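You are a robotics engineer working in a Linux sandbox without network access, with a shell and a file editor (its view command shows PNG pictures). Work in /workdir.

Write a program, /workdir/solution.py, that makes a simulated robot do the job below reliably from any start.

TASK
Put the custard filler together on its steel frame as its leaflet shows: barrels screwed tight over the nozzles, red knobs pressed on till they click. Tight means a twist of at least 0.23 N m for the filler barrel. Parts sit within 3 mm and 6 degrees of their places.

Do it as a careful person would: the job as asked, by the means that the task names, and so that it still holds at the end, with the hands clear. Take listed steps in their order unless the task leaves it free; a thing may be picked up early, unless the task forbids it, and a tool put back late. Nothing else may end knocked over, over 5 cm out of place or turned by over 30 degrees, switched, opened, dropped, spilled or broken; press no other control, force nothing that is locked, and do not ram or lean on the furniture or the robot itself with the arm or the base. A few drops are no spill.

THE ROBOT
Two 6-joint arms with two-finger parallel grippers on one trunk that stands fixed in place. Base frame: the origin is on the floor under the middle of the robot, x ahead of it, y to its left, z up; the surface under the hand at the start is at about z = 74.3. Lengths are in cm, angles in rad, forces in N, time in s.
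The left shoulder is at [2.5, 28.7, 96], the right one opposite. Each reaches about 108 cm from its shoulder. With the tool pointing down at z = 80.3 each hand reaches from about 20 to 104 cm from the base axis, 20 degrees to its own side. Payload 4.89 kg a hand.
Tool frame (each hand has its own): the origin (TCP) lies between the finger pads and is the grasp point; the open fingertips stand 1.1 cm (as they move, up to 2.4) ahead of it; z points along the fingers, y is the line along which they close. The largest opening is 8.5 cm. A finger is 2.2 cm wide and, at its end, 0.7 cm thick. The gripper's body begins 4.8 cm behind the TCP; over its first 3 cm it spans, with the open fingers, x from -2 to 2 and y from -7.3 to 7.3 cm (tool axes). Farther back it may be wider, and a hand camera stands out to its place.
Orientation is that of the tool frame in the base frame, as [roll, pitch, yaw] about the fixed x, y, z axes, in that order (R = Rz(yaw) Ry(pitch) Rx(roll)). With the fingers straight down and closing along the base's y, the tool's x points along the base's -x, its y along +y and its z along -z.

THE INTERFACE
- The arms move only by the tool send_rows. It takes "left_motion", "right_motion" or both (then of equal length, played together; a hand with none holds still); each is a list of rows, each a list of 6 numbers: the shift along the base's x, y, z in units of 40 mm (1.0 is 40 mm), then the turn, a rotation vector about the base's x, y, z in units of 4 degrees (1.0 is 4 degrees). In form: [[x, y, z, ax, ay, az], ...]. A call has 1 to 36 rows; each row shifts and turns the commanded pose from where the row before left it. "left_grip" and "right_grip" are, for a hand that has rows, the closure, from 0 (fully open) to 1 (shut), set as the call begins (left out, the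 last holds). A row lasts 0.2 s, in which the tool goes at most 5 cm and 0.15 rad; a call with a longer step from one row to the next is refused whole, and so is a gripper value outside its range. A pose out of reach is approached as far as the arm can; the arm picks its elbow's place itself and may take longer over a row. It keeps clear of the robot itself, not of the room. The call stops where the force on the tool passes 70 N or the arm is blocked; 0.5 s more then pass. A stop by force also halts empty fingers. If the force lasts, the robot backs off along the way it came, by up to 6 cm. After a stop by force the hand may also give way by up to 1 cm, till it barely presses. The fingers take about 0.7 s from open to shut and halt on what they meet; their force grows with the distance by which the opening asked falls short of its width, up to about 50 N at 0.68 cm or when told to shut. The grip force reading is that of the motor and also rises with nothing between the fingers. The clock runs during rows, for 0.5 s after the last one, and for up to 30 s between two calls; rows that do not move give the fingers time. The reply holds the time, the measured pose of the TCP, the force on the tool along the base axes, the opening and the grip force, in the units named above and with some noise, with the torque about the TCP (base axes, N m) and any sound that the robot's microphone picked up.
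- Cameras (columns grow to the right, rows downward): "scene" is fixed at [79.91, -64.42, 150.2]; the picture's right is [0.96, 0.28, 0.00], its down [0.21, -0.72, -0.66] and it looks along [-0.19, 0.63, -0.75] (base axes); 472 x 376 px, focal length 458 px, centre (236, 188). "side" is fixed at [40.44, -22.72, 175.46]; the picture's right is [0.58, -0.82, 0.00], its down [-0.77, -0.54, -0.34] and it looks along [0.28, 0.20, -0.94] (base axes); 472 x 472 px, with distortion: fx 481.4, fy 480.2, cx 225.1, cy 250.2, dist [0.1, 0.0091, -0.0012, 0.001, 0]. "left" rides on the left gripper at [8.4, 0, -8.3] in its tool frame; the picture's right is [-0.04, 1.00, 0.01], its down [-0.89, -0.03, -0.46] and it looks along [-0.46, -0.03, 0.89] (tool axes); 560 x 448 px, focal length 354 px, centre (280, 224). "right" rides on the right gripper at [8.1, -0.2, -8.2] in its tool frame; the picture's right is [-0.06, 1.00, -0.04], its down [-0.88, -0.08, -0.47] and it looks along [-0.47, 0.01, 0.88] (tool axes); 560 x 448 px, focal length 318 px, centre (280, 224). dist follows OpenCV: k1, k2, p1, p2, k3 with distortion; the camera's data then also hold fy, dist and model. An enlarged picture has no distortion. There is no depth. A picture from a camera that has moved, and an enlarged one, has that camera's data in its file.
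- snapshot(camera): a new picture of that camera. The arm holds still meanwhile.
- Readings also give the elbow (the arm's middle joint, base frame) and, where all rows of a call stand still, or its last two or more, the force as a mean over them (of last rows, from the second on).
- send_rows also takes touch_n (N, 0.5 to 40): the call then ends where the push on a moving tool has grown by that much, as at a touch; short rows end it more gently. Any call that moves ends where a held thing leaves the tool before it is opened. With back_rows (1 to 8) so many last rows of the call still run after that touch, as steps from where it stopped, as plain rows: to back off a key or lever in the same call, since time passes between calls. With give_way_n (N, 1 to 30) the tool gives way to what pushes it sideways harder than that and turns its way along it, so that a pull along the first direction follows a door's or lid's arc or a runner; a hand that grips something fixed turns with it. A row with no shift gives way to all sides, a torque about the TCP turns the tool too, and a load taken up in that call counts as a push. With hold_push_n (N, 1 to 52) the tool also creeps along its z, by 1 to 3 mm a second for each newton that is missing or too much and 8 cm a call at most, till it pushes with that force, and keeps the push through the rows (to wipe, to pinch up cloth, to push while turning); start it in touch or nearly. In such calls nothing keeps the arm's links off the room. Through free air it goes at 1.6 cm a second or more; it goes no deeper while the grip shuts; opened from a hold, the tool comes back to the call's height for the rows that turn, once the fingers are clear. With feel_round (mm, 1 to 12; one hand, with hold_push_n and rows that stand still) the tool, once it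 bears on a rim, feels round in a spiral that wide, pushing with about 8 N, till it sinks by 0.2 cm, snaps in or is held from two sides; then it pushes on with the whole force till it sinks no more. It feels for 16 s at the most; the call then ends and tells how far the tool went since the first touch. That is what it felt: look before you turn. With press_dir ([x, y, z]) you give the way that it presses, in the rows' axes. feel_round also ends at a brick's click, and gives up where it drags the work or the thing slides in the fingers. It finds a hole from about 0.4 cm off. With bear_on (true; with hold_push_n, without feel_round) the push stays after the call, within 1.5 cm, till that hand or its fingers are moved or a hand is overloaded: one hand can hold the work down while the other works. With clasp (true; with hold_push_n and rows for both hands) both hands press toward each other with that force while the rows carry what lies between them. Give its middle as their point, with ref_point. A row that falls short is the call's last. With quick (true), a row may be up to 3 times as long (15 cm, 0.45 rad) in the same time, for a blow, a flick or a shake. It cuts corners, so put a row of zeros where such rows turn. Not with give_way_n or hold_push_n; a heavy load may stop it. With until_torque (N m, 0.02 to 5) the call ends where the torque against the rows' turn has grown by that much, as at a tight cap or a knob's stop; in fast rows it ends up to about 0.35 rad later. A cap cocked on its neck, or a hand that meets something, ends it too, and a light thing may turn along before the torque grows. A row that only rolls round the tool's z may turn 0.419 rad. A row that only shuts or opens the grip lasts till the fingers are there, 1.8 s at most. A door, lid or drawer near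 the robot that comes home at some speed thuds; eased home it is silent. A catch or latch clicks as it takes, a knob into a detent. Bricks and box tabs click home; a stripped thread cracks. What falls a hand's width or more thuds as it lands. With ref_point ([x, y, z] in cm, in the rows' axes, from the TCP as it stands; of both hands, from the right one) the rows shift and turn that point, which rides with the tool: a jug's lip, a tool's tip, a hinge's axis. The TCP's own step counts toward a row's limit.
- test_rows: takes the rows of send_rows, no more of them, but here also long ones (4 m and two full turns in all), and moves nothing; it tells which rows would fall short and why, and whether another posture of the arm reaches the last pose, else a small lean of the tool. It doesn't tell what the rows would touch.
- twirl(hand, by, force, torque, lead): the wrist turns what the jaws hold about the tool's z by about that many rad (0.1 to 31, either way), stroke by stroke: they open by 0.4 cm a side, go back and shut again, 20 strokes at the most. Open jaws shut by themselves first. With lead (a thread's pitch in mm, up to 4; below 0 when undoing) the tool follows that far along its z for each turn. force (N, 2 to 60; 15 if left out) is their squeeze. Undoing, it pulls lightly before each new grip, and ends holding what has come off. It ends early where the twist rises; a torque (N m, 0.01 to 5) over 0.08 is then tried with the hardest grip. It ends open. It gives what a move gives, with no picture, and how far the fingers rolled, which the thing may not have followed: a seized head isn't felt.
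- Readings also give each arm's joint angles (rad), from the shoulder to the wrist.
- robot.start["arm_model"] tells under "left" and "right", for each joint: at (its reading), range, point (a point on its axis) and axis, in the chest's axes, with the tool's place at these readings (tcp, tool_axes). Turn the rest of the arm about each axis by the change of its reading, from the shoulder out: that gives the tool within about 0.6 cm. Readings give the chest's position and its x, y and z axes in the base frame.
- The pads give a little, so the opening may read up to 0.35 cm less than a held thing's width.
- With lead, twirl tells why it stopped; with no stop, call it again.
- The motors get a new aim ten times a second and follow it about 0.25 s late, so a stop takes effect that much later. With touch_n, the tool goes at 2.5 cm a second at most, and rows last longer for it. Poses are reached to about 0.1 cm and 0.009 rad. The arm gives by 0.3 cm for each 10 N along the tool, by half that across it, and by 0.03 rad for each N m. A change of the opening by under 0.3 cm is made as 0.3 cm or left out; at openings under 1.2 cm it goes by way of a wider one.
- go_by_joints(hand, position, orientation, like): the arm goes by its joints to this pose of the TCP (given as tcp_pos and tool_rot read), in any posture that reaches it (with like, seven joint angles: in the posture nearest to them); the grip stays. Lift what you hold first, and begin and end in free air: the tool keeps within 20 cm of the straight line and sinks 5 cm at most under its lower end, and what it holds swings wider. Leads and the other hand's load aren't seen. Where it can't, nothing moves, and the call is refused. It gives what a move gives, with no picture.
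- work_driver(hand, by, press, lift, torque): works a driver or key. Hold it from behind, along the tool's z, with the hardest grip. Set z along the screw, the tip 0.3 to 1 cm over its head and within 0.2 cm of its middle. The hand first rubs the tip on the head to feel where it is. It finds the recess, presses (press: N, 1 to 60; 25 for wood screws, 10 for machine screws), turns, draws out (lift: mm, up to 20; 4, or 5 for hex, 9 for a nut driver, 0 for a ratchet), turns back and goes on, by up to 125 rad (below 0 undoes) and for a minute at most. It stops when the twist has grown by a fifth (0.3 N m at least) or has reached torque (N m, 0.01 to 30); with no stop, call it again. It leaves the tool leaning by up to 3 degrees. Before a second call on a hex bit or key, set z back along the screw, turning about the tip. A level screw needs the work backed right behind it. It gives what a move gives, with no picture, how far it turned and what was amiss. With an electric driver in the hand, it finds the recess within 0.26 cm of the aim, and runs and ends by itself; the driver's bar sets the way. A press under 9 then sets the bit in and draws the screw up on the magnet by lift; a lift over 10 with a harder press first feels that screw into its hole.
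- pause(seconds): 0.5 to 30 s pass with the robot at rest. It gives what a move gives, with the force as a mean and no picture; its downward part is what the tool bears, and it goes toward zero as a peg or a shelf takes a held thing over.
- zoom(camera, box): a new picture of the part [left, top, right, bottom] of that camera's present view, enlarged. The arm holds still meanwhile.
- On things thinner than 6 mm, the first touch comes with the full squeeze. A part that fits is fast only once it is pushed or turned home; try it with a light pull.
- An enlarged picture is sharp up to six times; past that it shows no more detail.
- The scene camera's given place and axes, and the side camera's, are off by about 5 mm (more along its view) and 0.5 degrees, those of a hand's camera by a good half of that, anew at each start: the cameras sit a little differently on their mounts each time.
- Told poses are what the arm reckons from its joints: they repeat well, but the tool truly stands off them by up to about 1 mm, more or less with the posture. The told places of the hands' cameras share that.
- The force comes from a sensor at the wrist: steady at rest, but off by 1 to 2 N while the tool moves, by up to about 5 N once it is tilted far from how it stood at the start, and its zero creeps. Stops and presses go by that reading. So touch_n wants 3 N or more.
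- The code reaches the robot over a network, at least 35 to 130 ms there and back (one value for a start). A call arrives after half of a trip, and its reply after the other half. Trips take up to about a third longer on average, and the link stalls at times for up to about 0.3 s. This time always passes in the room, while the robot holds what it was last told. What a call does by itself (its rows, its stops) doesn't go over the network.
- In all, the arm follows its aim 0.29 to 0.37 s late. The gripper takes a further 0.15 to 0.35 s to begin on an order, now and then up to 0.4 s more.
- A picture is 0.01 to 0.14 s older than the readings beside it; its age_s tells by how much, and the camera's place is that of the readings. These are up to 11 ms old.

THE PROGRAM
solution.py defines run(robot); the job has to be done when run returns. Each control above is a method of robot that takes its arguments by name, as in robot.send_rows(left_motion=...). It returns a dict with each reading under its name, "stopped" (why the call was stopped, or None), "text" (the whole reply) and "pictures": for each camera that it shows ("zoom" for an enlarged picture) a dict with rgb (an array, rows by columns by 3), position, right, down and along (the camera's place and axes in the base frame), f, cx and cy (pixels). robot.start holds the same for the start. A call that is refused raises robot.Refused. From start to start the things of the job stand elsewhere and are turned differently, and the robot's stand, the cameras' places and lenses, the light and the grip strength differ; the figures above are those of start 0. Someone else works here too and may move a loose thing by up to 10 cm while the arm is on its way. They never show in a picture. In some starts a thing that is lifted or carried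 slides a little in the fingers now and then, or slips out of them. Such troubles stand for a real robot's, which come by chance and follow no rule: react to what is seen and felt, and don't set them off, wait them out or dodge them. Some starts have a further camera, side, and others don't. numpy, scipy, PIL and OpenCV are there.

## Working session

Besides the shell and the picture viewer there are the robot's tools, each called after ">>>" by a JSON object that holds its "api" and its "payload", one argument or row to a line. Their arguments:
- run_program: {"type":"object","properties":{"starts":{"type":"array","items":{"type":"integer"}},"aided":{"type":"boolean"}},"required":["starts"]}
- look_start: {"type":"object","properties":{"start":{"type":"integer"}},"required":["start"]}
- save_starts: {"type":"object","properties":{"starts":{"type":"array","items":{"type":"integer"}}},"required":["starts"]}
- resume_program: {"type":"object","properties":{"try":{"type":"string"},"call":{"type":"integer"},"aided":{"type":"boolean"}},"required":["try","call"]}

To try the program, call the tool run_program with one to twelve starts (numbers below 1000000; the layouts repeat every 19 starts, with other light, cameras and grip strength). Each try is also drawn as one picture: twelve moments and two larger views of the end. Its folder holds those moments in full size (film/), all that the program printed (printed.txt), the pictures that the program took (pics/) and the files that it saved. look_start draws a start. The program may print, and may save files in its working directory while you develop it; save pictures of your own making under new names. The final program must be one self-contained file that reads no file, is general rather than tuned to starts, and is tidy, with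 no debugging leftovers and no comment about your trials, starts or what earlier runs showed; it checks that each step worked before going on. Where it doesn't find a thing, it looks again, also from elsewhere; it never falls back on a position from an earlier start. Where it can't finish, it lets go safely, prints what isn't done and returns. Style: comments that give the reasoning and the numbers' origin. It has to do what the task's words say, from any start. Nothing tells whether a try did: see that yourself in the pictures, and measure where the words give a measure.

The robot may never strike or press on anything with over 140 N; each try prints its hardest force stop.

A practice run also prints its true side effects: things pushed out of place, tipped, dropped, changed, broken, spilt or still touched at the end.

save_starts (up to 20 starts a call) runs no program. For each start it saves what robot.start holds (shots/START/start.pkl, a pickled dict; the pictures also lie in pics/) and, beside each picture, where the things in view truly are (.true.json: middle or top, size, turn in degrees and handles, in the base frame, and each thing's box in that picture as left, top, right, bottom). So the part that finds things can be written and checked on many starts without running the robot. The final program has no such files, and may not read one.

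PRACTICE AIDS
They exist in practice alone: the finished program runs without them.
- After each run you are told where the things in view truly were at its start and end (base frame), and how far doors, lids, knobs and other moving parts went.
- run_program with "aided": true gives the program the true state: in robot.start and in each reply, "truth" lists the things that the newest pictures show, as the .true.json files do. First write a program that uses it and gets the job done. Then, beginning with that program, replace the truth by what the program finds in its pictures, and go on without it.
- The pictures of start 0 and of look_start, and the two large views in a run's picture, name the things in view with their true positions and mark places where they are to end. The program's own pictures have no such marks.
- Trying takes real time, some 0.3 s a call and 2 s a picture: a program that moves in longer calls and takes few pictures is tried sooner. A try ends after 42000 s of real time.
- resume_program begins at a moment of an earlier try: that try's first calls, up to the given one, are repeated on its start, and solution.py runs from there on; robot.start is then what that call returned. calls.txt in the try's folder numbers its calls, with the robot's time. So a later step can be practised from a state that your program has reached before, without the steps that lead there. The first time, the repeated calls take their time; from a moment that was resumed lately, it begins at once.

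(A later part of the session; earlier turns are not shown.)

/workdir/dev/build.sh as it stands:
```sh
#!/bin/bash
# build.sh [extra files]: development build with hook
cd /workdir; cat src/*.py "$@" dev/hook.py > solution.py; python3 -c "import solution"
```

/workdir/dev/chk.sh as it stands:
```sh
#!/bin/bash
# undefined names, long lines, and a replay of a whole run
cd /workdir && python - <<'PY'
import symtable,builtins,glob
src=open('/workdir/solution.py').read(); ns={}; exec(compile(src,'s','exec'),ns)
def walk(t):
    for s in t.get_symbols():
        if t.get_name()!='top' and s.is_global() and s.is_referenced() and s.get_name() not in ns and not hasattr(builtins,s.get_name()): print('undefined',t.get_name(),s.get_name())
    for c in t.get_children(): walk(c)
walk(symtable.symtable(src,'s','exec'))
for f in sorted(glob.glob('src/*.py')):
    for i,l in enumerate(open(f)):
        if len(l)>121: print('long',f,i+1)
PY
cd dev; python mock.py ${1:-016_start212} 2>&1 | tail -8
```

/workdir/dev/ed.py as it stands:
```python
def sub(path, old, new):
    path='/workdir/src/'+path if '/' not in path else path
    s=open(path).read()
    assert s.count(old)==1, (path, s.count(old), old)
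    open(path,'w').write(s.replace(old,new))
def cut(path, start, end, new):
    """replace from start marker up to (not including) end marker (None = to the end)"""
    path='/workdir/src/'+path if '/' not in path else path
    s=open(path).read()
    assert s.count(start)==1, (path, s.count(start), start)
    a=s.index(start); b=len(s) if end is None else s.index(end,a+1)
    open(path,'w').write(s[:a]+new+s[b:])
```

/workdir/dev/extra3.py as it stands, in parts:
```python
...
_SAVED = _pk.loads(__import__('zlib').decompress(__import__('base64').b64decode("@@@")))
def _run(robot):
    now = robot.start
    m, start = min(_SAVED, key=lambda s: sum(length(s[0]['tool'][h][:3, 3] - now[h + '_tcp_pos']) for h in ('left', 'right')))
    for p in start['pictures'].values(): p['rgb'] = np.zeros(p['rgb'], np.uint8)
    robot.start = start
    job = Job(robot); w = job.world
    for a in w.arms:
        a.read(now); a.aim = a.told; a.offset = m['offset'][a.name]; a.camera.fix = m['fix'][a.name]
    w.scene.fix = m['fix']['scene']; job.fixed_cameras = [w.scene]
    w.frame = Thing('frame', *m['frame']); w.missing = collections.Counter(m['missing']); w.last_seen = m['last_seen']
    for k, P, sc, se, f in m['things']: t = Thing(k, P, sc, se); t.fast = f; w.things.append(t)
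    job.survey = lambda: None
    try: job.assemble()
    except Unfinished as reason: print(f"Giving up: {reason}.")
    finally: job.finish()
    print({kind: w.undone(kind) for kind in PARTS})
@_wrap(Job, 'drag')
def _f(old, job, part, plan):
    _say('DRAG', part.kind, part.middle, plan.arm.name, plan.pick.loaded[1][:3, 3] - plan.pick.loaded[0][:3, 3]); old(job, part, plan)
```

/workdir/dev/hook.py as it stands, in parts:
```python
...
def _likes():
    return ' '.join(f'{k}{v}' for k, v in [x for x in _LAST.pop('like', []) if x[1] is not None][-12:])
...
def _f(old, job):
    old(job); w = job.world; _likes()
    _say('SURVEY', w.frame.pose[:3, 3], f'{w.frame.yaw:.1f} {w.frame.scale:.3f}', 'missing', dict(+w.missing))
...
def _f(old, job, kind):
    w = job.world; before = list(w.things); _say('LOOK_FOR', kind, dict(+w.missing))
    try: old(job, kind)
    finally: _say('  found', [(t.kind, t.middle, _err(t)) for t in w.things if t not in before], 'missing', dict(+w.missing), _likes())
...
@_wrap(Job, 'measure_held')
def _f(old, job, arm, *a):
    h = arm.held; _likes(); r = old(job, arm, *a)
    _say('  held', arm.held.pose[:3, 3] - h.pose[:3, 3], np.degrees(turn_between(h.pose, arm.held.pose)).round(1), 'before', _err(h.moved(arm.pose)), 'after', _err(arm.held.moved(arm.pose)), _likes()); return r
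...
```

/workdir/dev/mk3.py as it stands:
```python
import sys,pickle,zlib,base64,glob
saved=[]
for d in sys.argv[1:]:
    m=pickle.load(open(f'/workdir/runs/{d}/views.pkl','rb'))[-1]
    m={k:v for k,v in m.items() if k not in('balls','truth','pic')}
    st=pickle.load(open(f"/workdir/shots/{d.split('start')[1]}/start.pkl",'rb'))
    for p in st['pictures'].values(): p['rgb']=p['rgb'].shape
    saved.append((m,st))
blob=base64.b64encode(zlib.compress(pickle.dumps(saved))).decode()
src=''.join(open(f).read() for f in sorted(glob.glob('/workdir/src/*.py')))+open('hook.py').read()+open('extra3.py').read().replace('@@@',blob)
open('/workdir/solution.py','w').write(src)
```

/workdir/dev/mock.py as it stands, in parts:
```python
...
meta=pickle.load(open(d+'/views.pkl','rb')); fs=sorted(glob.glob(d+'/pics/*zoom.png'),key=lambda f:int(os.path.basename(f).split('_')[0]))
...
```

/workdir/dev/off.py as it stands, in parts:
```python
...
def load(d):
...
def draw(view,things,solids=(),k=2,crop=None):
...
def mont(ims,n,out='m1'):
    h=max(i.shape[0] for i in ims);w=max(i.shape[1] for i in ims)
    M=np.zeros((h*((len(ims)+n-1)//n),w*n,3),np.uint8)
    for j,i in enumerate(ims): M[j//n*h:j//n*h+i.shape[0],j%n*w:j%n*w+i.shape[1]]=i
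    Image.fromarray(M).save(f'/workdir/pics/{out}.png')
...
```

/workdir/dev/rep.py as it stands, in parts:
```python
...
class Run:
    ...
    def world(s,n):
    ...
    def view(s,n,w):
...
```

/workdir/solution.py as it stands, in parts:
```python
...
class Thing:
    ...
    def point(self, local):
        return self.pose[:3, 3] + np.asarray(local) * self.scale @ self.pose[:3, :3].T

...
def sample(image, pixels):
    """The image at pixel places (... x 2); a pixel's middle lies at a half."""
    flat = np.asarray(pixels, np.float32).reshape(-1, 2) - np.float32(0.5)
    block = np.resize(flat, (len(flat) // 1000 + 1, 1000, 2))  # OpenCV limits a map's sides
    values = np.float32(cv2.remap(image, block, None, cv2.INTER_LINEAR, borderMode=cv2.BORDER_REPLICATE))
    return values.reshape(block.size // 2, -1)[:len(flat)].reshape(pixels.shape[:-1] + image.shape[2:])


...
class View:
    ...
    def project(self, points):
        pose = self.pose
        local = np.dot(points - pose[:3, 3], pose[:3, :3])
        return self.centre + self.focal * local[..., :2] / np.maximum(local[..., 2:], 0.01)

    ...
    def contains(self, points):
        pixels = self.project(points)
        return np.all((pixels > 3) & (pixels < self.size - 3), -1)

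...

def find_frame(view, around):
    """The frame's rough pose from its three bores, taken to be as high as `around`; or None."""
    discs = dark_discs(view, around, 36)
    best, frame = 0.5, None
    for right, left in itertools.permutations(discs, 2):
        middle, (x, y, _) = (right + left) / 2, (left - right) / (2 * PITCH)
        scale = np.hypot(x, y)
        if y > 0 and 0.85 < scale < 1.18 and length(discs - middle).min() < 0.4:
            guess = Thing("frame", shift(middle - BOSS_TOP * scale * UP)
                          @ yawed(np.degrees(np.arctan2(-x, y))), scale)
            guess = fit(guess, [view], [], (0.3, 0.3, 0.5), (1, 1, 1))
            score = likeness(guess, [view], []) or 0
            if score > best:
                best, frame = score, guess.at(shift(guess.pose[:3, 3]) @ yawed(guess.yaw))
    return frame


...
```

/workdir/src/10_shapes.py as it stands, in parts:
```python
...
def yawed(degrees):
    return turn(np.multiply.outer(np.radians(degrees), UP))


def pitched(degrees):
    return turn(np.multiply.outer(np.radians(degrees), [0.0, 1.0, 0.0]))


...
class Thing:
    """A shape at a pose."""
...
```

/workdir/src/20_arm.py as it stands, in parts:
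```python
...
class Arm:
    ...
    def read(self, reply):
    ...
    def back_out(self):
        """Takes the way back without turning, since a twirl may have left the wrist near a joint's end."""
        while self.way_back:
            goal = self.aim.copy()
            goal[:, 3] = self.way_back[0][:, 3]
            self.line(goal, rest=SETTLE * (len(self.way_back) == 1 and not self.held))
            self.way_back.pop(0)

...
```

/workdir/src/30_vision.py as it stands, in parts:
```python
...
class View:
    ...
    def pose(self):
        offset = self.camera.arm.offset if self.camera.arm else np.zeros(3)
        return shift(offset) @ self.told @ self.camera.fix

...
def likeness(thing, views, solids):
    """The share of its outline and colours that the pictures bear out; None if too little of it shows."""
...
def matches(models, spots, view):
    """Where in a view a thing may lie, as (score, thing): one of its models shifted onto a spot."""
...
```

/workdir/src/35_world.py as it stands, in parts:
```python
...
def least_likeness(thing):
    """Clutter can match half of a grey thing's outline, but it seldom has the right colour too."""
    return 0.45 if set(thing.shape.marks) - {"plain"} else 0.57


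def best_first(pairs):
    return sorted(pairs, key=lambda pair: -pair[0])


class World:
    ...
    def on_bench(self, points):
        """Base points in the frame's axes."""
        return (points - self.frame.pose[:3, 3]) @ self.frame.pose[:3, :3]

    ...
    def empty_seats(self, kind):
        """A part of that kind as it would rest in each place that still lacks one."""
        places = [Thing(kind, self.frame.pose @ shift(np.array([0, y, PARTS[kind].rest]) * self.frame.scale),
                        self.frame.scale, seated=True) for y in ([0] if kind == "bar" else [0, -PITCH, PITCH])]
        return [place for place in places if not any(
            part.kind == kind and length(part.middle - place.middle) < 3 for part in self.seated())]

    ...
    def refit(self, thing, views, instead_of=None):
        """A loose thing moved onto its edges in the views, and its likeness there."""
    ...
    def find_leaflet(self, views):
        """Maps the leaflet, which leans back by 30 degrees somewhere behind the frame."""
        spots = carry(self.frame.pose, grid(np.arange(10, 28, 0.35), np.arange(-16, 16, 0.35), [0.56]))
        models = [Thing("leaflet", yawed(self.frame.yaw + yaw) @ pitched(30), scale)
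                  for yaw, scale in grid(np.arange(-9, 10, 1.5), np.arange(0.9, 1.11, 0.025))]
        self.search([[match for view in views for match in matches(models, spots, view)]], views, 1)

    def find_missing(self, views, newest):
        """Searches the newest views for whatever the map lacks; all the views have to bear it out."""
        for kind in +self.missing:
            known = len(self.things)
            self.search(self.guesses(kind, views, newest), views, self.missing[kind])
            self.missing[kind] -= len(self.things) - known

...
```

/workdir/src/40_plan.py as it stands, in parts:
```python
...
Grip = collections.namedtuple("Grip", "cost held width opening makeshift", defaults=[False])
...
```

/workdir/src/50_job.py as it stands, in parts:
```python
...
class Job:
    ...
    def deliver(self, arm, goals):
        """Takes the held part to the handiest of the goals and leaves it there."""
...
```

```bash
cd /workdir/dev && python - <<'EOF'
s=open('hook.py').read()
s=s.replace("""def _f(old, job, arm, *a):
    h = arm.held; _likes(); r = old(job, arm, *a)""","""def _f(old, job, arm, **k):
    h = arm.held; _likes(); r = old(job, arm, **k)""")
open('hook.py','w').write(s)
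EOF
sed -i 's/\btrials\b/draws/g' ../src/30_vision.py; grep -n "draws" ../src/30_vision.py; ./build.sh && ./chk.sh
```

```text
177:        draws = draw.normal(size=(3000, len(free))) * draw.uniform(0, 1.3, (3000, 1))
189:                columns = np.clip(draws @ slopes + field.shape[1] / 2, 0, field.shape[1] - 1)
198:            values[free] = draws[np.argmax(votes * (1 - 0.03 * length(draws)))]
The custard filler is together.
```

>>> {"api": "run_program", "payload": {
  "starts": [404,412,413,414],
  "aided": true
}}

```text
start 404: the program ran to its end; ended at 1026 s after 467 calls; force stops 0; side effects: none; picture: runs/024_start404/film.png
truly, at the start (base frame, cm): push bar middle [50.1, 10.8, 76.4], turned -92.0 degrees; steel nozzle middle [50.3, 48.7, 76.8], turned -172.0 degrees; white piston middle [66.7, -1.4, 79.3], turned 82.0 degrees; steel nozzle middle [59.9, 23.0, 76.9], turned -8.0 degrees; white piston middle [60.2, 13.8, 79.3], turned 23.0 degrees; steel nozzle middle [60.6, 34.3, 76.8], turned 146.0 degrees; white piston middle [71.8, 4.0, 79.3], turned 99.0 degrees; filler barrel middle [65.7, 53.4, 76.6], turned -164.0 degrees; red knob middle [58.8, -0.7, 75.5], turned -87.0 degrees; filler barrel middle [74.1, 23.6, 76.6], turned -6.0 degrees; red knob middle [79.3, -3.1, 75.5], turned -170.0 degrees; filler barrel middle [38.3, 38.5, 76.6], turned -156.0 degrees; red knob middle [68.9, 13.5, 75.5], turned 162.0 degrees; small nylon mould middle [63.3, -13.9, 76.1], turned -32.0 degrees; nozzle rack middle [62.8, 38.8, 76.1], turned -62.0 degrees; small nylon mould middle [61.4, -23.3, 76.1], turned -115.0 degrees
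truly, at the end (base frame, cm): push bar middle [64.5, 17.1, 90.3], turned 89.0 degrees; steel nozzle middle [64.5, 24.3, 79.4], turned 160.0 degrees; white piston middle [64.4, 17.0, 86.9], turned -9.0 degrees; steel nozzle middle [64.3, 9.7, 79.4], turned -78.0 degrees; white piston middle [64.5, 24.3, 86.9], turned -8.0 degrees; steel nozzle middle [64.4, 17.1, 79.4], turned -35.0 degrees; white piston middle [64.3, 9.7, 86.9], turned -1.0 degrees; filler barrel middle [64.4, 17.0, 83.7], turned 131.0 degrees; red knob middle [64.3, 9.7, 91.9], turned 172.0 degrees; filler barrel middle [64.3, 9.7, 83.7], turned -101.0 degrees; red knob middle [64.4, 17.0, 91.9], turned 98.0 degrees; filler barrel middle [64.5, 24.3, 83.7], turned -148.0 degrees; red knob middle [64.5, 24.3, 91.9], turned -109.0 degrees
The custard filler is together.

start 412: the program ran to its end; ended at 1061 s after 501 calls; force stops 0; side effects: none; picture: runs/024_start412/film.png
truly, at the start (base frame, cm): push bar middle [70.0, 30.6, 76.3], turned -91.0 degrees; steel nozzle middle [71.5, 64.2, 76.5], turned -176.0 degrees; white piston middle [88.9, 33.1, 78.9], turned 150.0 degrees; steel nozzle middle [90.5, 49.2, 76.5], turned -66.0 degrees; white piston middle [91.7, 17.6, 78.9], turned -160.0 degrees; steel nozzle middle [63.3, 60.7, 76.5], turned -48.0 degrees; white piston middle [76.9, 31.3, 78.9], turned -164.0 degrees; filler barrel middle [58.8, 49.6, 76.3], turned -136.0 degrees; red knob middle [75.5, 9.9, 75.3], turned -149.0 degrees; filler barrel middle [55.8, 34.3, 76.3], turned 172.0 degrees; red knob middle [94.3, 23.9, 75.3], turned 171.0 degrees; filler barrel middle [91.7, 58.0, 76.3], turned 130.0 degrees; red knob middle [99.0, 13.8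, 75.3], turned 107.0 degrees; small nylon mould middle [78.0, 0.9, 76.0], turned -42.0 degrees; small nylon mould middle [77.2, -9.3, 76.0], turned -61.0 degrees; bar rest middle [70.0, 30.6, 75.0], turned -91.0 degrees
truly, at the end (base frame, cm): push bar middle [82.8, 34.4, 89.5], turned 103.0 degrees; steel nozzle middle [81.1, 41.1, 79.0], turned 116.0 degrees; white piston middle [84.3, 27.5, 86.2], turned 43.0 degrees; steel nozzle middle [84.4, 27.5, 79.0], turned -173.0 degrees; white piston middle [81.1, 41.2, 86.2], turned 103.0 degrees; steel nozzle middle [82.8, 34.3, 79.0], turned -118.0 degrees; white piston middle [82.8, 34.3, 86.2], turned 90.0 degrees; filler barrel middle [81.1, 41.2, 83.2], turned -168.0 degrees; red knob middle [81.2, 41.2, 91.0], turned 125.0 degrees; filler barrel middle [84.3, 27.5, 83.2], turned -28.0 degrees; red knob middle [84.3, 27.5, 91.0], turned 65.0 degrees; filler barrel middle [82.7, 34.3, 83.2], turned -139.0 degrees; red knob middle [82.8, 34.4, 91.0], turned 49.0 degrees
Trying again: a rest is no longer where it was.
The custard filler is together.

start 413: the program ran to its end; ended at 1095 s after 524 calls; force stops 0; side effects: none; picture: runs/024_start413/film.png
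truly, at the start (base frame, cm): push bar middle [58.2, 15.5, 77.0], turned -128.0 degrees; steel nozzle middle [60.1, 39.1, 77.3], turned 140.0 degrees; white piston middle [47.1, 10.1, 79.8], turned -113.0 degrees; steel nozzle middle [75.6, -0.5, 77.3], turned 60.0 degrees; white piston middle [83.9, -15.4, 79.8], turned -144.0 degrees; steel nozzle middle [78.3, 13.0, 77.3], turned -113.0 degrees; white piston middle [67.2, -6.5, 79.8], turned -53.0 degrees; filler barrel middle [71.9, 45.1, 77.1], turned 114.0 degrees; red knob middle [67.7, -15.7, 76.0], turned 148.0 degrees; filler barrel middle [77.1, 37.8, 77.1], turned 17.0 degrees; red knob middle [54.5, -6.2, 76.0], turned 14.0 degrees; filler barrel middle [81.0, 22.0, 77.1], turned 96.0 degrees; red knob middle [52.6, 3.4, 76.0], turned -138.0 degrees; small nylon mould middle [65.5, -22.1, 76.6], turned -81.0 degrees; small nylon mould middle [73.8, -24.9, 76.6], turned -107.0 degrees; small nylon mould middle [61.5, -31.0, 76.6], turned -98.0 degrees
truly, at the end (base frame, cm): push bar middle [69.3, 12.4, 90.7], turned 82.0 degrees; steel nozzle middle [70.3, 19.6, 79.8], turned 1.0 degrees; white piston middle [69.3, 12.4, 87.3], turned 128.0 degrees; steel nozzle middle [69.3, 12.4, 79.8], turned -48.0 degrees; white piston middle [68.3, 5.2, 87.3], turned 118.0 degrees; steel nozzle middle [68.3, 5.2, 79.8], turned 119.0 degrees; white piston middle [70.3, 19.6, 87.3], turned -151.0 degrees; filler barrel middle [70.3, 19.6, 84.2], turned -157.0 degrees; red knob middle [70.3, 19.6, 92.3], turned 69.0 degrees; filler barrel middle [69.3, 12.4, 84.2], turned -18.0 degrees; red knob middle [69.3, 12.4, 92.3], turned -83.0 degrees; filler barrel middle [68.3, 5.2, 84.2], turned -55.0 degrees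; red knob middle [68.3, 5.2, 92.3], turned 114.0 degrees
Trying again: a barrel is no longer where it was.
The custard filler is together.

start 414: the program ran to its end; ended at 1161 s after 522 calls; force stops 0; side effects: none; picture: runs/024_start414/film.png
truly, at the start (base frame, cm): push bar middle [64.9, 14.9, 76.7], turned -88.0 degrees; steel nozzle middle [53.6, 31.1, 77.0], turned 58.0 degrees; white piston middle [84.0, -1.9, 79.3], turned 99.0 degrees; steel nozzle middle [66.7, -8.5, 77.0], turned -46.0 degrees; white piston middle [47.6, 17.6, 79.3], turned 112.0 degrees; steel nozzle middle [89.5, 23.8, 77.0], turned 165.0 degrees; white piston middle [48.5, -6.7, 79.3], turned 30.0 degrees; filler barrel middle [70.6, 46.2, 76.7], turned -108.0 degrees; red knob middle [77.4, -18.5, 75.7], turned 99.0 degrees; filler barrel middle [51.9, 7.0, 76.7], turned 16.0 degrees; red knob middle [59.2, -2.6, 75.7], turned -145.0 degrees; filler barrel middle [50.7, 41.8, 76.7], turned 40.0 degrees; red knob middle [68.2, -12.1, 75.7], turned 111.0 degrees; small nylon mould middle [60.8, -29.2, 76.5], turned -52.0 degrees; steel ejector pin middle [62.7, -43.4, 77.1], turned -81.0 degrees; small nylon mould middle [69.2, -33.8, 76.5], turned -93.0 degrees
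truly, at the end (base frame, cm): push bar middle [73.5, 10.0, 89.8], turned -93.0 degrees; steel nozzle middle [73.1, 3.1, 79.4], turned -96.0 degrees; white piston middle [73.5, 10.0, 86.5], turned -45.0 degrees; steel nozzle middle [73.9, 17.0, 79.4], turned -160.0 degrees; white piston middle [73.2, 3.0, 86.5], turned -31.0 degrees; steel nozzle middle [73.5, 10.0, 79.4], turned 22.0 degrees; white piston middle [73.9, 16.9, 86.5], turned -73.0 degrees; filler barrel middle [73.9, 16.9, 83.5], turned 16.0 degrees; red knob middle [73.2, 3.0, 91.3], turned -13.0 degrees; filler barrel middle [73.1, 3.0, 83.5], turned 66.0 degrees; red knob middle [73.9, 16.9, 91.3], turned 101.0 degrees; filler barrel middle [73.5, 10.0, 83.5], turned 67.0 degrees; red knob middle [73.5, 10.0, 91.3], turned -3.0 degrees
The custard filler is together.
```

```bash
cd /workdir/dev && python - <<'EOF'
s=open('mk3.py').read()
s=s.replace("""    m=pickle.load(open(f'/workdir/runs/{d}/views.pkl','rb'))[-1]
""","""    d,_,n=d.partition(':'); m=[m for m in pickle.load(open(f'/workdir/runs/{d}/views.pkl','rb')) if not n or m['n']==int(n)][-1]
""")
open('mk3.py','w').write(s)
s=open('extra3.py').read()
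s=s.replace("""    job.survey = lambda: None
""","""    job.survey = lambda: None
    for a in w.arms:
        if a.name in m['held']:
            k, P, wd, op = m['held'][a.name]; a.grip = Grip(0, Thing(k, P, m['frame'][1]), wd, op); a.way_back = m['way_back'][a.name]
            try: a.back_out(); job.deliver(a, w.empty_seats(k))
            except Setback as e: print('first:', e)
""")
open('extra3.py','w').write(s)
EOF
sed -n 414,416p ../runs/023_start404/calls.txt
```

```text
414 962.2 s send_rows
415 963.7 s send_rows
416 963.7 s zoom
```

>>> {"api": "save_starts", "payload": {
  "starts": [404]
}}

```text
shots/404: start.pkl, pics/000_scene.true.json, pics/000_right.true.json, pics/000_left.true.json, pics/000_side.true.json
```

```bash
cd /workdir/dev && ls ../shots/404 && python mk3.py 023_start404:416 && cd .. && python -c "
import solution as s
m,st=s._SAVED[0]; print(m['n'], list(m['held']), m['tool']['right'][:3,3], list(st['pictures']))"
```

```text
pics
start.pkl
416 ['right'] [64.31  9.77 96.68] ['scene', 'right', 'left', 'side']
```

>>> {"api": "resume_program", "payload": {
  "try": "023_start404",
  "call": 415,
  "aided": true
}}

```text
start 404: the program ran to its end; ended at 1084 s after 82 calls; force stops 0; side effects: none; picture: runs/026_start404/film.png
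truly, at the start (base frame, cm): push bar middle [50.1, 10.8, 76.4], turned -92.0 degrees; steel nozzle middle [50.3, 48.7, 76.8], turned -172.0 degrees; white piston middle [66.7, -1.4, 79.3], turned 82.0 degrees; steel nozzle middle [59.9, 23.0, 76.9], turned -8.0 degrees; white piston middle [60.2, 13.8, 79.3], turned 23.0 degrees; steel nozzle middle [60.6, 34.3, 76.8], turned 146.0 degrees; white piston middle [71.8, 4.0, 79.3], turned 99.0 degrees; filler barrel middle [65.7, 53.4, 76.6], turned -164.0 degrees; red knob middle [58.8, -0.7, 75.5], turned -87.0 degrees; filler barrel middle [74.1, 23.6, 76.6], turned -6.0 degrees; red knob middle [79.3, -3.1, 75.5], turned -170.0 degrees; filler barrel middle [38.3, 38.5, 76.6], turned -156.0 degrees; red knob middle [68.9, 13.5, 75.5], turned 162.0 degrees; small nylon mould middle [63.3, -13.9, 76.1], turned -32.0 degrees; nozzle rack middle [62.8, 38.8, 76.1], turned -62.0 degrees; small nylon mould middle [61.4, -23.3, 76.1], turned -115.0 degrees
truly, at the end (base frame, cm): push bar middle [64.5, 17.1, 90.3], turned 89.0 degrees; steel nozzle middle [64.6, 24.3, 79.4], turned 160.0 degrees; white piston middle [64.4, 17.0, 86.9], turned -9.0 degrees; steel nozzle middle [64.3, 9.7, 79.4], turned -78.0 degrees; white piston middle [64.6, 24.4, 86.9], turned -8.0 degrees; steel nozzle middle [64.5, 17.0, 79.4], turned -35.0 degrees; white piston middle [64.3, 9.7, 86.9], turned -1.0 degrees; filler barrel middle [64.4, 17.0, 83.7], turned 134.0 degrees; red knob middle [64.3, 9.7, 91.9], turned 169.0 degrees; filler barrel middle [64.3, 9.7, 83.7], turned -100.0 degrees; red knob middle [64.4, 17.0, 91.9], turned 98.0 degrees; filler barrel middle [64.5, 24.3, 83.7], turned -146.0 degrees; red knob middle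 [64.6, 24.4, 91.9], turned -108.0 degrees
first: the knob doesn't show between the pads
{'nozzle': 0, 'barrel': 0, 'piston': 0, 'bar': 0, 'knob': 0}
```

```bash
cd /workdir/dev && cat > t32.py <<'EOF'
from rep import *
ims=[]
for d in sorted(glob.glob('/workdir/runs/023_*')):
    r=Run(d); w=r.world(r.meta[-1]['n']); L=[t for t in w.things if t.kind=='leaflet'][0]
    ys,zs=np.meshgrid(np.linspace(21,-21,400),np.linspace(30.5,0,290)); P=L.point(np.stack([0*ys,ys,zs],-1))
    out=np.zeros((290,400,3),np.uint8); vs=[r.view(m['n'],w) for m in r.meta[:24] if 'sweep' in m['tag'] or 'find_frame' in m['tag']]
    for v in sorted(vs,key=lambda v:v.contains(P).mean()):
        c=v.contains(P); out[c]=sample(v.rgb,v.project(P))[c]
    cv2.putText(out,d[-3:],(350,20),0,.6,(255,0,0),2); ims.append(out)
mont(ims,4)
EOF
./build.sh; python t32.py; cd ..; cat src/*.py > solution.py; dev/chk.sh; md5sum solution.py; tail -5 solution.py
```

```text
The custard filler is together.
0469590ffcf3f70af143a5365e003043  solution.py
        print(f"Giving up: {reason}.")
    finally:
        job.finish()
    undone = [f"{job.world.undone(kind)} x {kind}" for kind in PARTS if job.world.undone(kind)]
    print("Not done: " + ", ".join(undone) if undone else "The custard filler is together.")
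```

View /workdir/pics/m1.png

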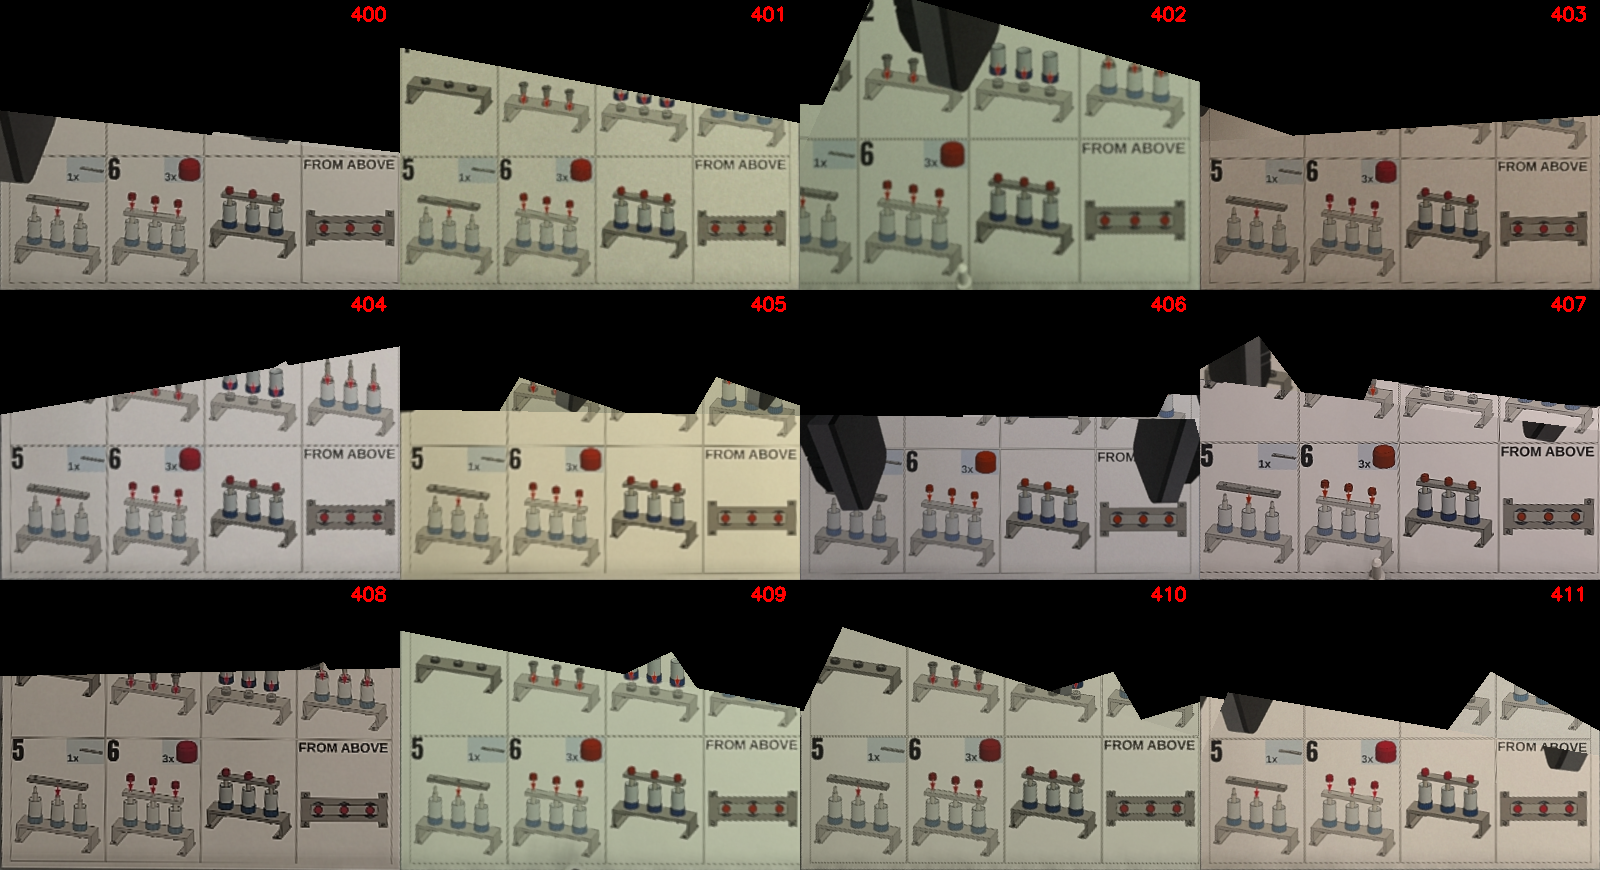

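```bash
cd /workdir/dev && cat > t33.py <<'EOF'
from rep import *
rows=[]
for d in sorted(glob.glob('/workdir/runs/0[12]*')):
    b=os.path.basename(d)[:3]
    if b not in('013','014','016','018','019','023','024'): continue
    r=Run(d); w=r.world(r.meta[-1]['n']); L=[t for t in w.things if t.kind=='leaflet']
    if L: L=L[0]; rows.append((int(d.split('start')[1])%19,d.split('start')[1],w.on_bench(L.pose[:3,3])[:2].round(1),round(L.yaw-w.frame.yaw,1),round(L.scale,3)))
for k,g in itertools.groupby(sorted(rows,key=lambda r:r[0]),key=lambda r:r[0]): print(k,'; '.join(f'{s}: {p[0]},{p[1]} {y} {sc:.2f}' for _,s,p,y,sc in {x[1]:x for x in g}.values()))
r=Run('023_start402'); w=r.world(r.meta[26]['n']); L=[t for t in w.things if t.kind=='leaflet']
vs=[r.view(m['n'],w) for m in r.meta[1:24]]; vs=sorted(vs,key=lambda v:-v.contains(L[0].skin).mean())[:6]
print(likeness(L[0],vs,[w.frame]))
mont([cv2.resize(draw(v,L,[w.frame],k=1),(420,336)) for v in vs],3)
EOF
python t33.py
```

```text
0 0: 16.8,-6.7 -0.3 0.94; 209: 16.8,-7.1 -0.3 0.96; 304: 16.7,-6.8 -0.3 0.94
1 1: 18.2,2.2 -0.4 1.03; 210: 18.3,2.3 -0.5 1.03; 305: 18.2,2.8 -0.5 1.01; 400: 18.2,2.7 -0.5 1.01
2 192: 17.3,-3.4 3.6 0.96; 2: 17.3,-3.4 3.5 0.95; 306: 17.2,-3.3 3.5 0.96; 401: 17.2,-3.3 3.5 0.96
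3 3: 18.1,4.0 -0.8 0.97; 212: 18.1,3.2 -0.9 0.94; 307: 18.1,4.8 -0.9 1.01; 402: 18.1,2.4 -0.9 0.90
4 194: 17.9,5.3 0.5 1.00; 4: 17.9,5.3 0.7 1.05; 308: 17.9,4.8 0.8 1.03; 403: 17.9,5.3 0.6 1.05
5 5: 19.3,0.0 0.0 0.94; 214: 19.3,0.4 -0.0 0.92; 309: 19.3,0.5 0.0 0.92; 404: 19.3,0.4 -0.0 0.92
6 196: 17.6,4.7 0.8 0.98; 310: 17.5,4.8 0.9 0.98; 405: 17.6,5.3 0.9 0.96
7 7: 17.3,-1.2 -3.6 1.04; 311: 17.3,-0.7 -3.6 1.02; 406: 17.3,-1.2 -3.6 1.04
8 8: 15.7,-3.0 1.6 0.99; 407: 15.8,-3.1 1.8 0.94
9 199: 18.3,-0.6 -1.5 0.92; 408: 18.2,-0.6 -1.1 0.93
10 200: 19.0,-0.8 0.6 0.99; 10: 19.0,-0.8 0.6 0.98; 409: 19.0,-0.8 0.7 0.98
11 201: 18.2,0.5 0.0 1.03; 410: 18.3,0.4 0.1 1.03
12 202: 17.7,-0.0 3.1 1.02; 411: 17.7,0.0 3.0 1.02
13 203: 18.3,-6.5 0.5 1.01; 412: 18.3,-6.6 0.5 1.01
14 204: 16.7,-1.7 5.2 0.93; 413: 16.7,-1.7 5.2 0.94
15 205: 18.5,4.8 -1.1 0.95; 15: 18.5,5.2 -0.8 0.93; 300: 18.5,4.9 -1.0 0.91; 414: 18.5,5.1 -1.0 0.93
16 206: 18.0,-0.2 0.9 1.00; 16: 18.0,-0.1 1.0 1.00; 301: 18.0,-0.6 1.0 1.02
17 207: 17.2,-7.0 3.6 0.97; 302: 17.2,-7.1 3.5 0.97
18 208: 16.8,-0.5 -0.9 1.03; 303: 16.8,-0.5 -0.8 1.03
0.7047814207650274
```

View /workdir/pics/m1.png

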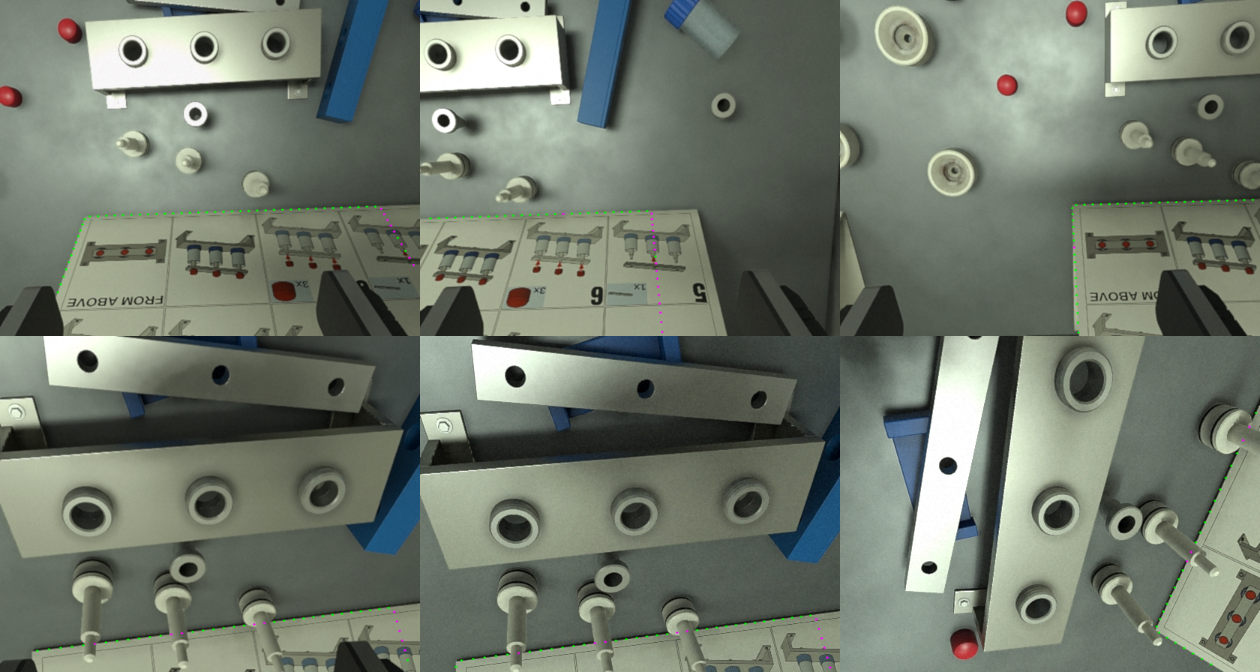

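```bash
cd /workdir/dev && cat > /tmp/e63.py <<'EOF'
from ed import *
cut('35_world.py', '''        models = [Thing("leaflet", yawed(self.frame.yaw + yaw)''', '''    def find_missing''', '''        fits = []
        for scale in np.arange(0.9, 1.11, 0.025):  # one view seldom shows both sides, so each size is tried on all
            models = [Thing("leaflet", yawed(self.frame.yaw + yaw) @ pitched(30), scale)
                      for yaw in np.arange(-9, 10, 1.5)]
            found = best_first(match for view in views for match in matches(models, spots, view))
            fits += [self.refit(guess, views) for _, guess in found[:4]]
        # The printed border matches as well as the board's edge, so the larger of two fits is favoured.
        fits = [(score + thing.scale, thing) for thing, score in fits if score and score > least_likeness(thing)]
        self.things += [thing for _, thing in best_first(fits)[:1]]

''')
EOF
PYTHONPATH=. python /tmp/e63.py && ./build.sh && cat > t34.py <<'EOF'
from rep import *
import multiprocessing as mp
def one(d):
    r=Run(d); ms=[m for m in r.meta[:30] if 'survey/sweep' in m['tag'] or 'calibrate' in m['tag']]
    w=r.world(ms[-1]['n']); w.things=[]; vs=[r.view(m['n'],w) for m in ms]; t=time.process_time(); w.find_leaflet(vs); t=time.process_time()-t
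    L=w.things[0]; y=w.on_bench(L.pose[:3,3])[1]
    return (int(d.split('start')[1])%19,d.split('start')[1],y-21*L.scale,y+21*L.scale,likeness(L,vs,[w.frame]),t)
ds={d.split('start')[1]:d for b in ('016','018','019','023','024') for d in sorted(glob.glob(f'/workdir/runs/{b}_*'))}
with mp.Pool(4) as p: rows=p.map(one,ds.values())
for k,g in itertools.groupby(sorted(rows),key=lambda r:r[0]): print(k,'; '.join(f'{s}: {a:.1f}..{b:.1f} {l:.2f}' for _,s,a,b,l,t in g))
print('cpu',np.mean([r[-1] for r in rows]))
EOF
python t34.py
```

```text
0 209: -27.4..13.1 0.88; 304: -27.4..13.0 0.83
1 210: -19.5..24.0 0.86; 305: -19.5..24.0 0.82; 400: -19.5..24.0 0.85
2 2: -23.5..17.7 0.78; 306: -23.5..17.7 0.81; 401: -23.5..17.7 0.87
3 212: -16.4..27.3 0.75; 307: -16.5..27.1 0.79; 402: -16.5..27.2 0.77
4 194: -16.7..27.3 0.83; 308: -16.7..27.4 0.79; 4: -16.8..27.4 0.84; 403: -16.7..27.4 0.85
5 214: -19.7..19.7 0.85; 309: -19.0..19.8 0.77; 404: -19.7..19.8 0.82
6 196: -15.9..25.3 0.81; 310: -15.0..28.6 0.69; 405: -15.8..25.4 0.81
7 311: -23.1..20.7 0.89; 406: -23.0..20.7 0.87
8 407: -23.7..17.8 0.81
9 408: -20.0..18.8 0.79
10 10: -21.5..19.9 0.77; 200: -22.5..19.9 0.81; 409: -22.5..19.9 0.79
11 410: -22.1..22.1 0.78
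12 202: -21.5..21.5 0.87; 411: -21.4..21.5 0.88
13 412: -27.7..14.6 0.86
14 204: -28.1..17.9 0.73; 413: -21.4..17.9 0.85
15 15: -15.1..24.7 0.77; 205: -15.1..24.7 0.82; 300: -14.4..24.7 0.84; 414: -15.1..24.6 0.83
16 16: -21.9..20.8 0.84; 206: -22.0..20.8 0.87; 301: -21.1..20.8 0.82
17 207: -27.5..13.4 0.82; 302: -26.5..13.4 0.86
18 303: -22.2..21.1 0.84
cpu 11.657360334022728
```

```bash
cd /workdir/dev && sed -i 's/fits = \[(score + thing.scale, thing)/fits = [(2 * score + thing.scale, thing)/; s/for _, guess in found\[:4\]\]/for _, guess in found[:8]]/' ../src/35_world.py && ./build.sh && python t34.py && cd .. && cat src/*.py > solution.py && dev/chk.sh; sed -n '/def find_leaflet/,/def find_missing/p' solution.py; grep -c "_wrap\|_say" solution.py; md5sum solution.py
```

```text
0 209: -27.4..13.1 0.88; 304: -27.4..13.0 0.83
1 210: -19.5..24.0 0.86; 305: -19.5..24.0 0.82; 400: -19.5..24.0 0.85
2 2: -23.5..17.7 0.80; 306: -23.5..17.7 0.81; 401: -23.5..17.7 0.87
3 212: -16.4..27.3 0.75; 307: -16.5..27.1 0.79; 402: -16.5..27.2 0.77
4 194: -16.7..27.3 0.83; 308: -16.7..27.4 0.79; 4: -16.8..27.4 0.84; 403: -16.7..27.4 0.85
5 214: -19.0..19.7 0.80; 309: -18.8..19.8 0.77; 404: -19.7..19.8 0.82
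6 196: -15.9..25.3 0.81; 310: -14.8..25.4 0.75; 405: -15.8..25.4 0.82
7 311: -23.1..20.7 0.89; 406: -23.0..20.7 0.87
8 407: -23.7..17.8 0.81
9 408: -20.0..18.8 0.79
10 10: -22.6..19.1 0.77; 200: -22.5..19.9 0.81; 409: -22.5..19.9 0.79
11 410: -22.1..22.1 0.78
12 202: -21.5..21.5 0.87; 411: -21.4..21.5 0.88
13 412: -27.7..14.6 0.86
14 204: -21.3..17.9 0.86; 413: -21.4..17.9 0.85
15 15: -14.3..24.7 0.79; 205: -15.1..24.7 0.82; 300: -14.4..24.7 0.84; 414: -14.4..24.6 0.82
16 16: -21.9..20.8 0.84; 206: -22.0..20.8 0.87; 301: -21.1..20.8 0.82
17 207: -27.5..13.4 0.82; 302: -26.5..13.4 0.86
18 303: -22.2..21.1 0.84
cpu 19.957365969477276
The custard filler is together.
    def find_leaflet(self, views):
        """Maps the leaflet, which leans back by 30 degrees somewhere behind the frame."""
        spots = carry(self.frame.pose, grid(np.arange(10, 28, 0.35), np.arange(-16, 16, 0.35), [0.56]))
        fits = []
        for scale in np.arange(0.9, 1.11, 0.025):  # one view seldom shows both sides, so each size is tried on all
            models = [Thing("leaflet", yawed(self.frame.yaw + yaw) @ pitched(30), scale)
                      for yaw in np.arange(-9, 10, 1.5)]
            found = best_first(match for view in views for match in matches(models, spots, view))
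            fits += [self.refit(guess, views) for _, guess in found[:8]]
        # The printed border matches as well as the board's edge, so the larger of two fits is favoured.
        fits = [(2 * score + thing.scale, thing) for thing, score in fits if score and score > least_likeness(thing)]
        self.things += [thing for _, thing in best_first(fits)[:1]]

    def find_missing(self, views, newest):
0
6eb9ad3a12106cd59121ff6753c92021  solution.py
```

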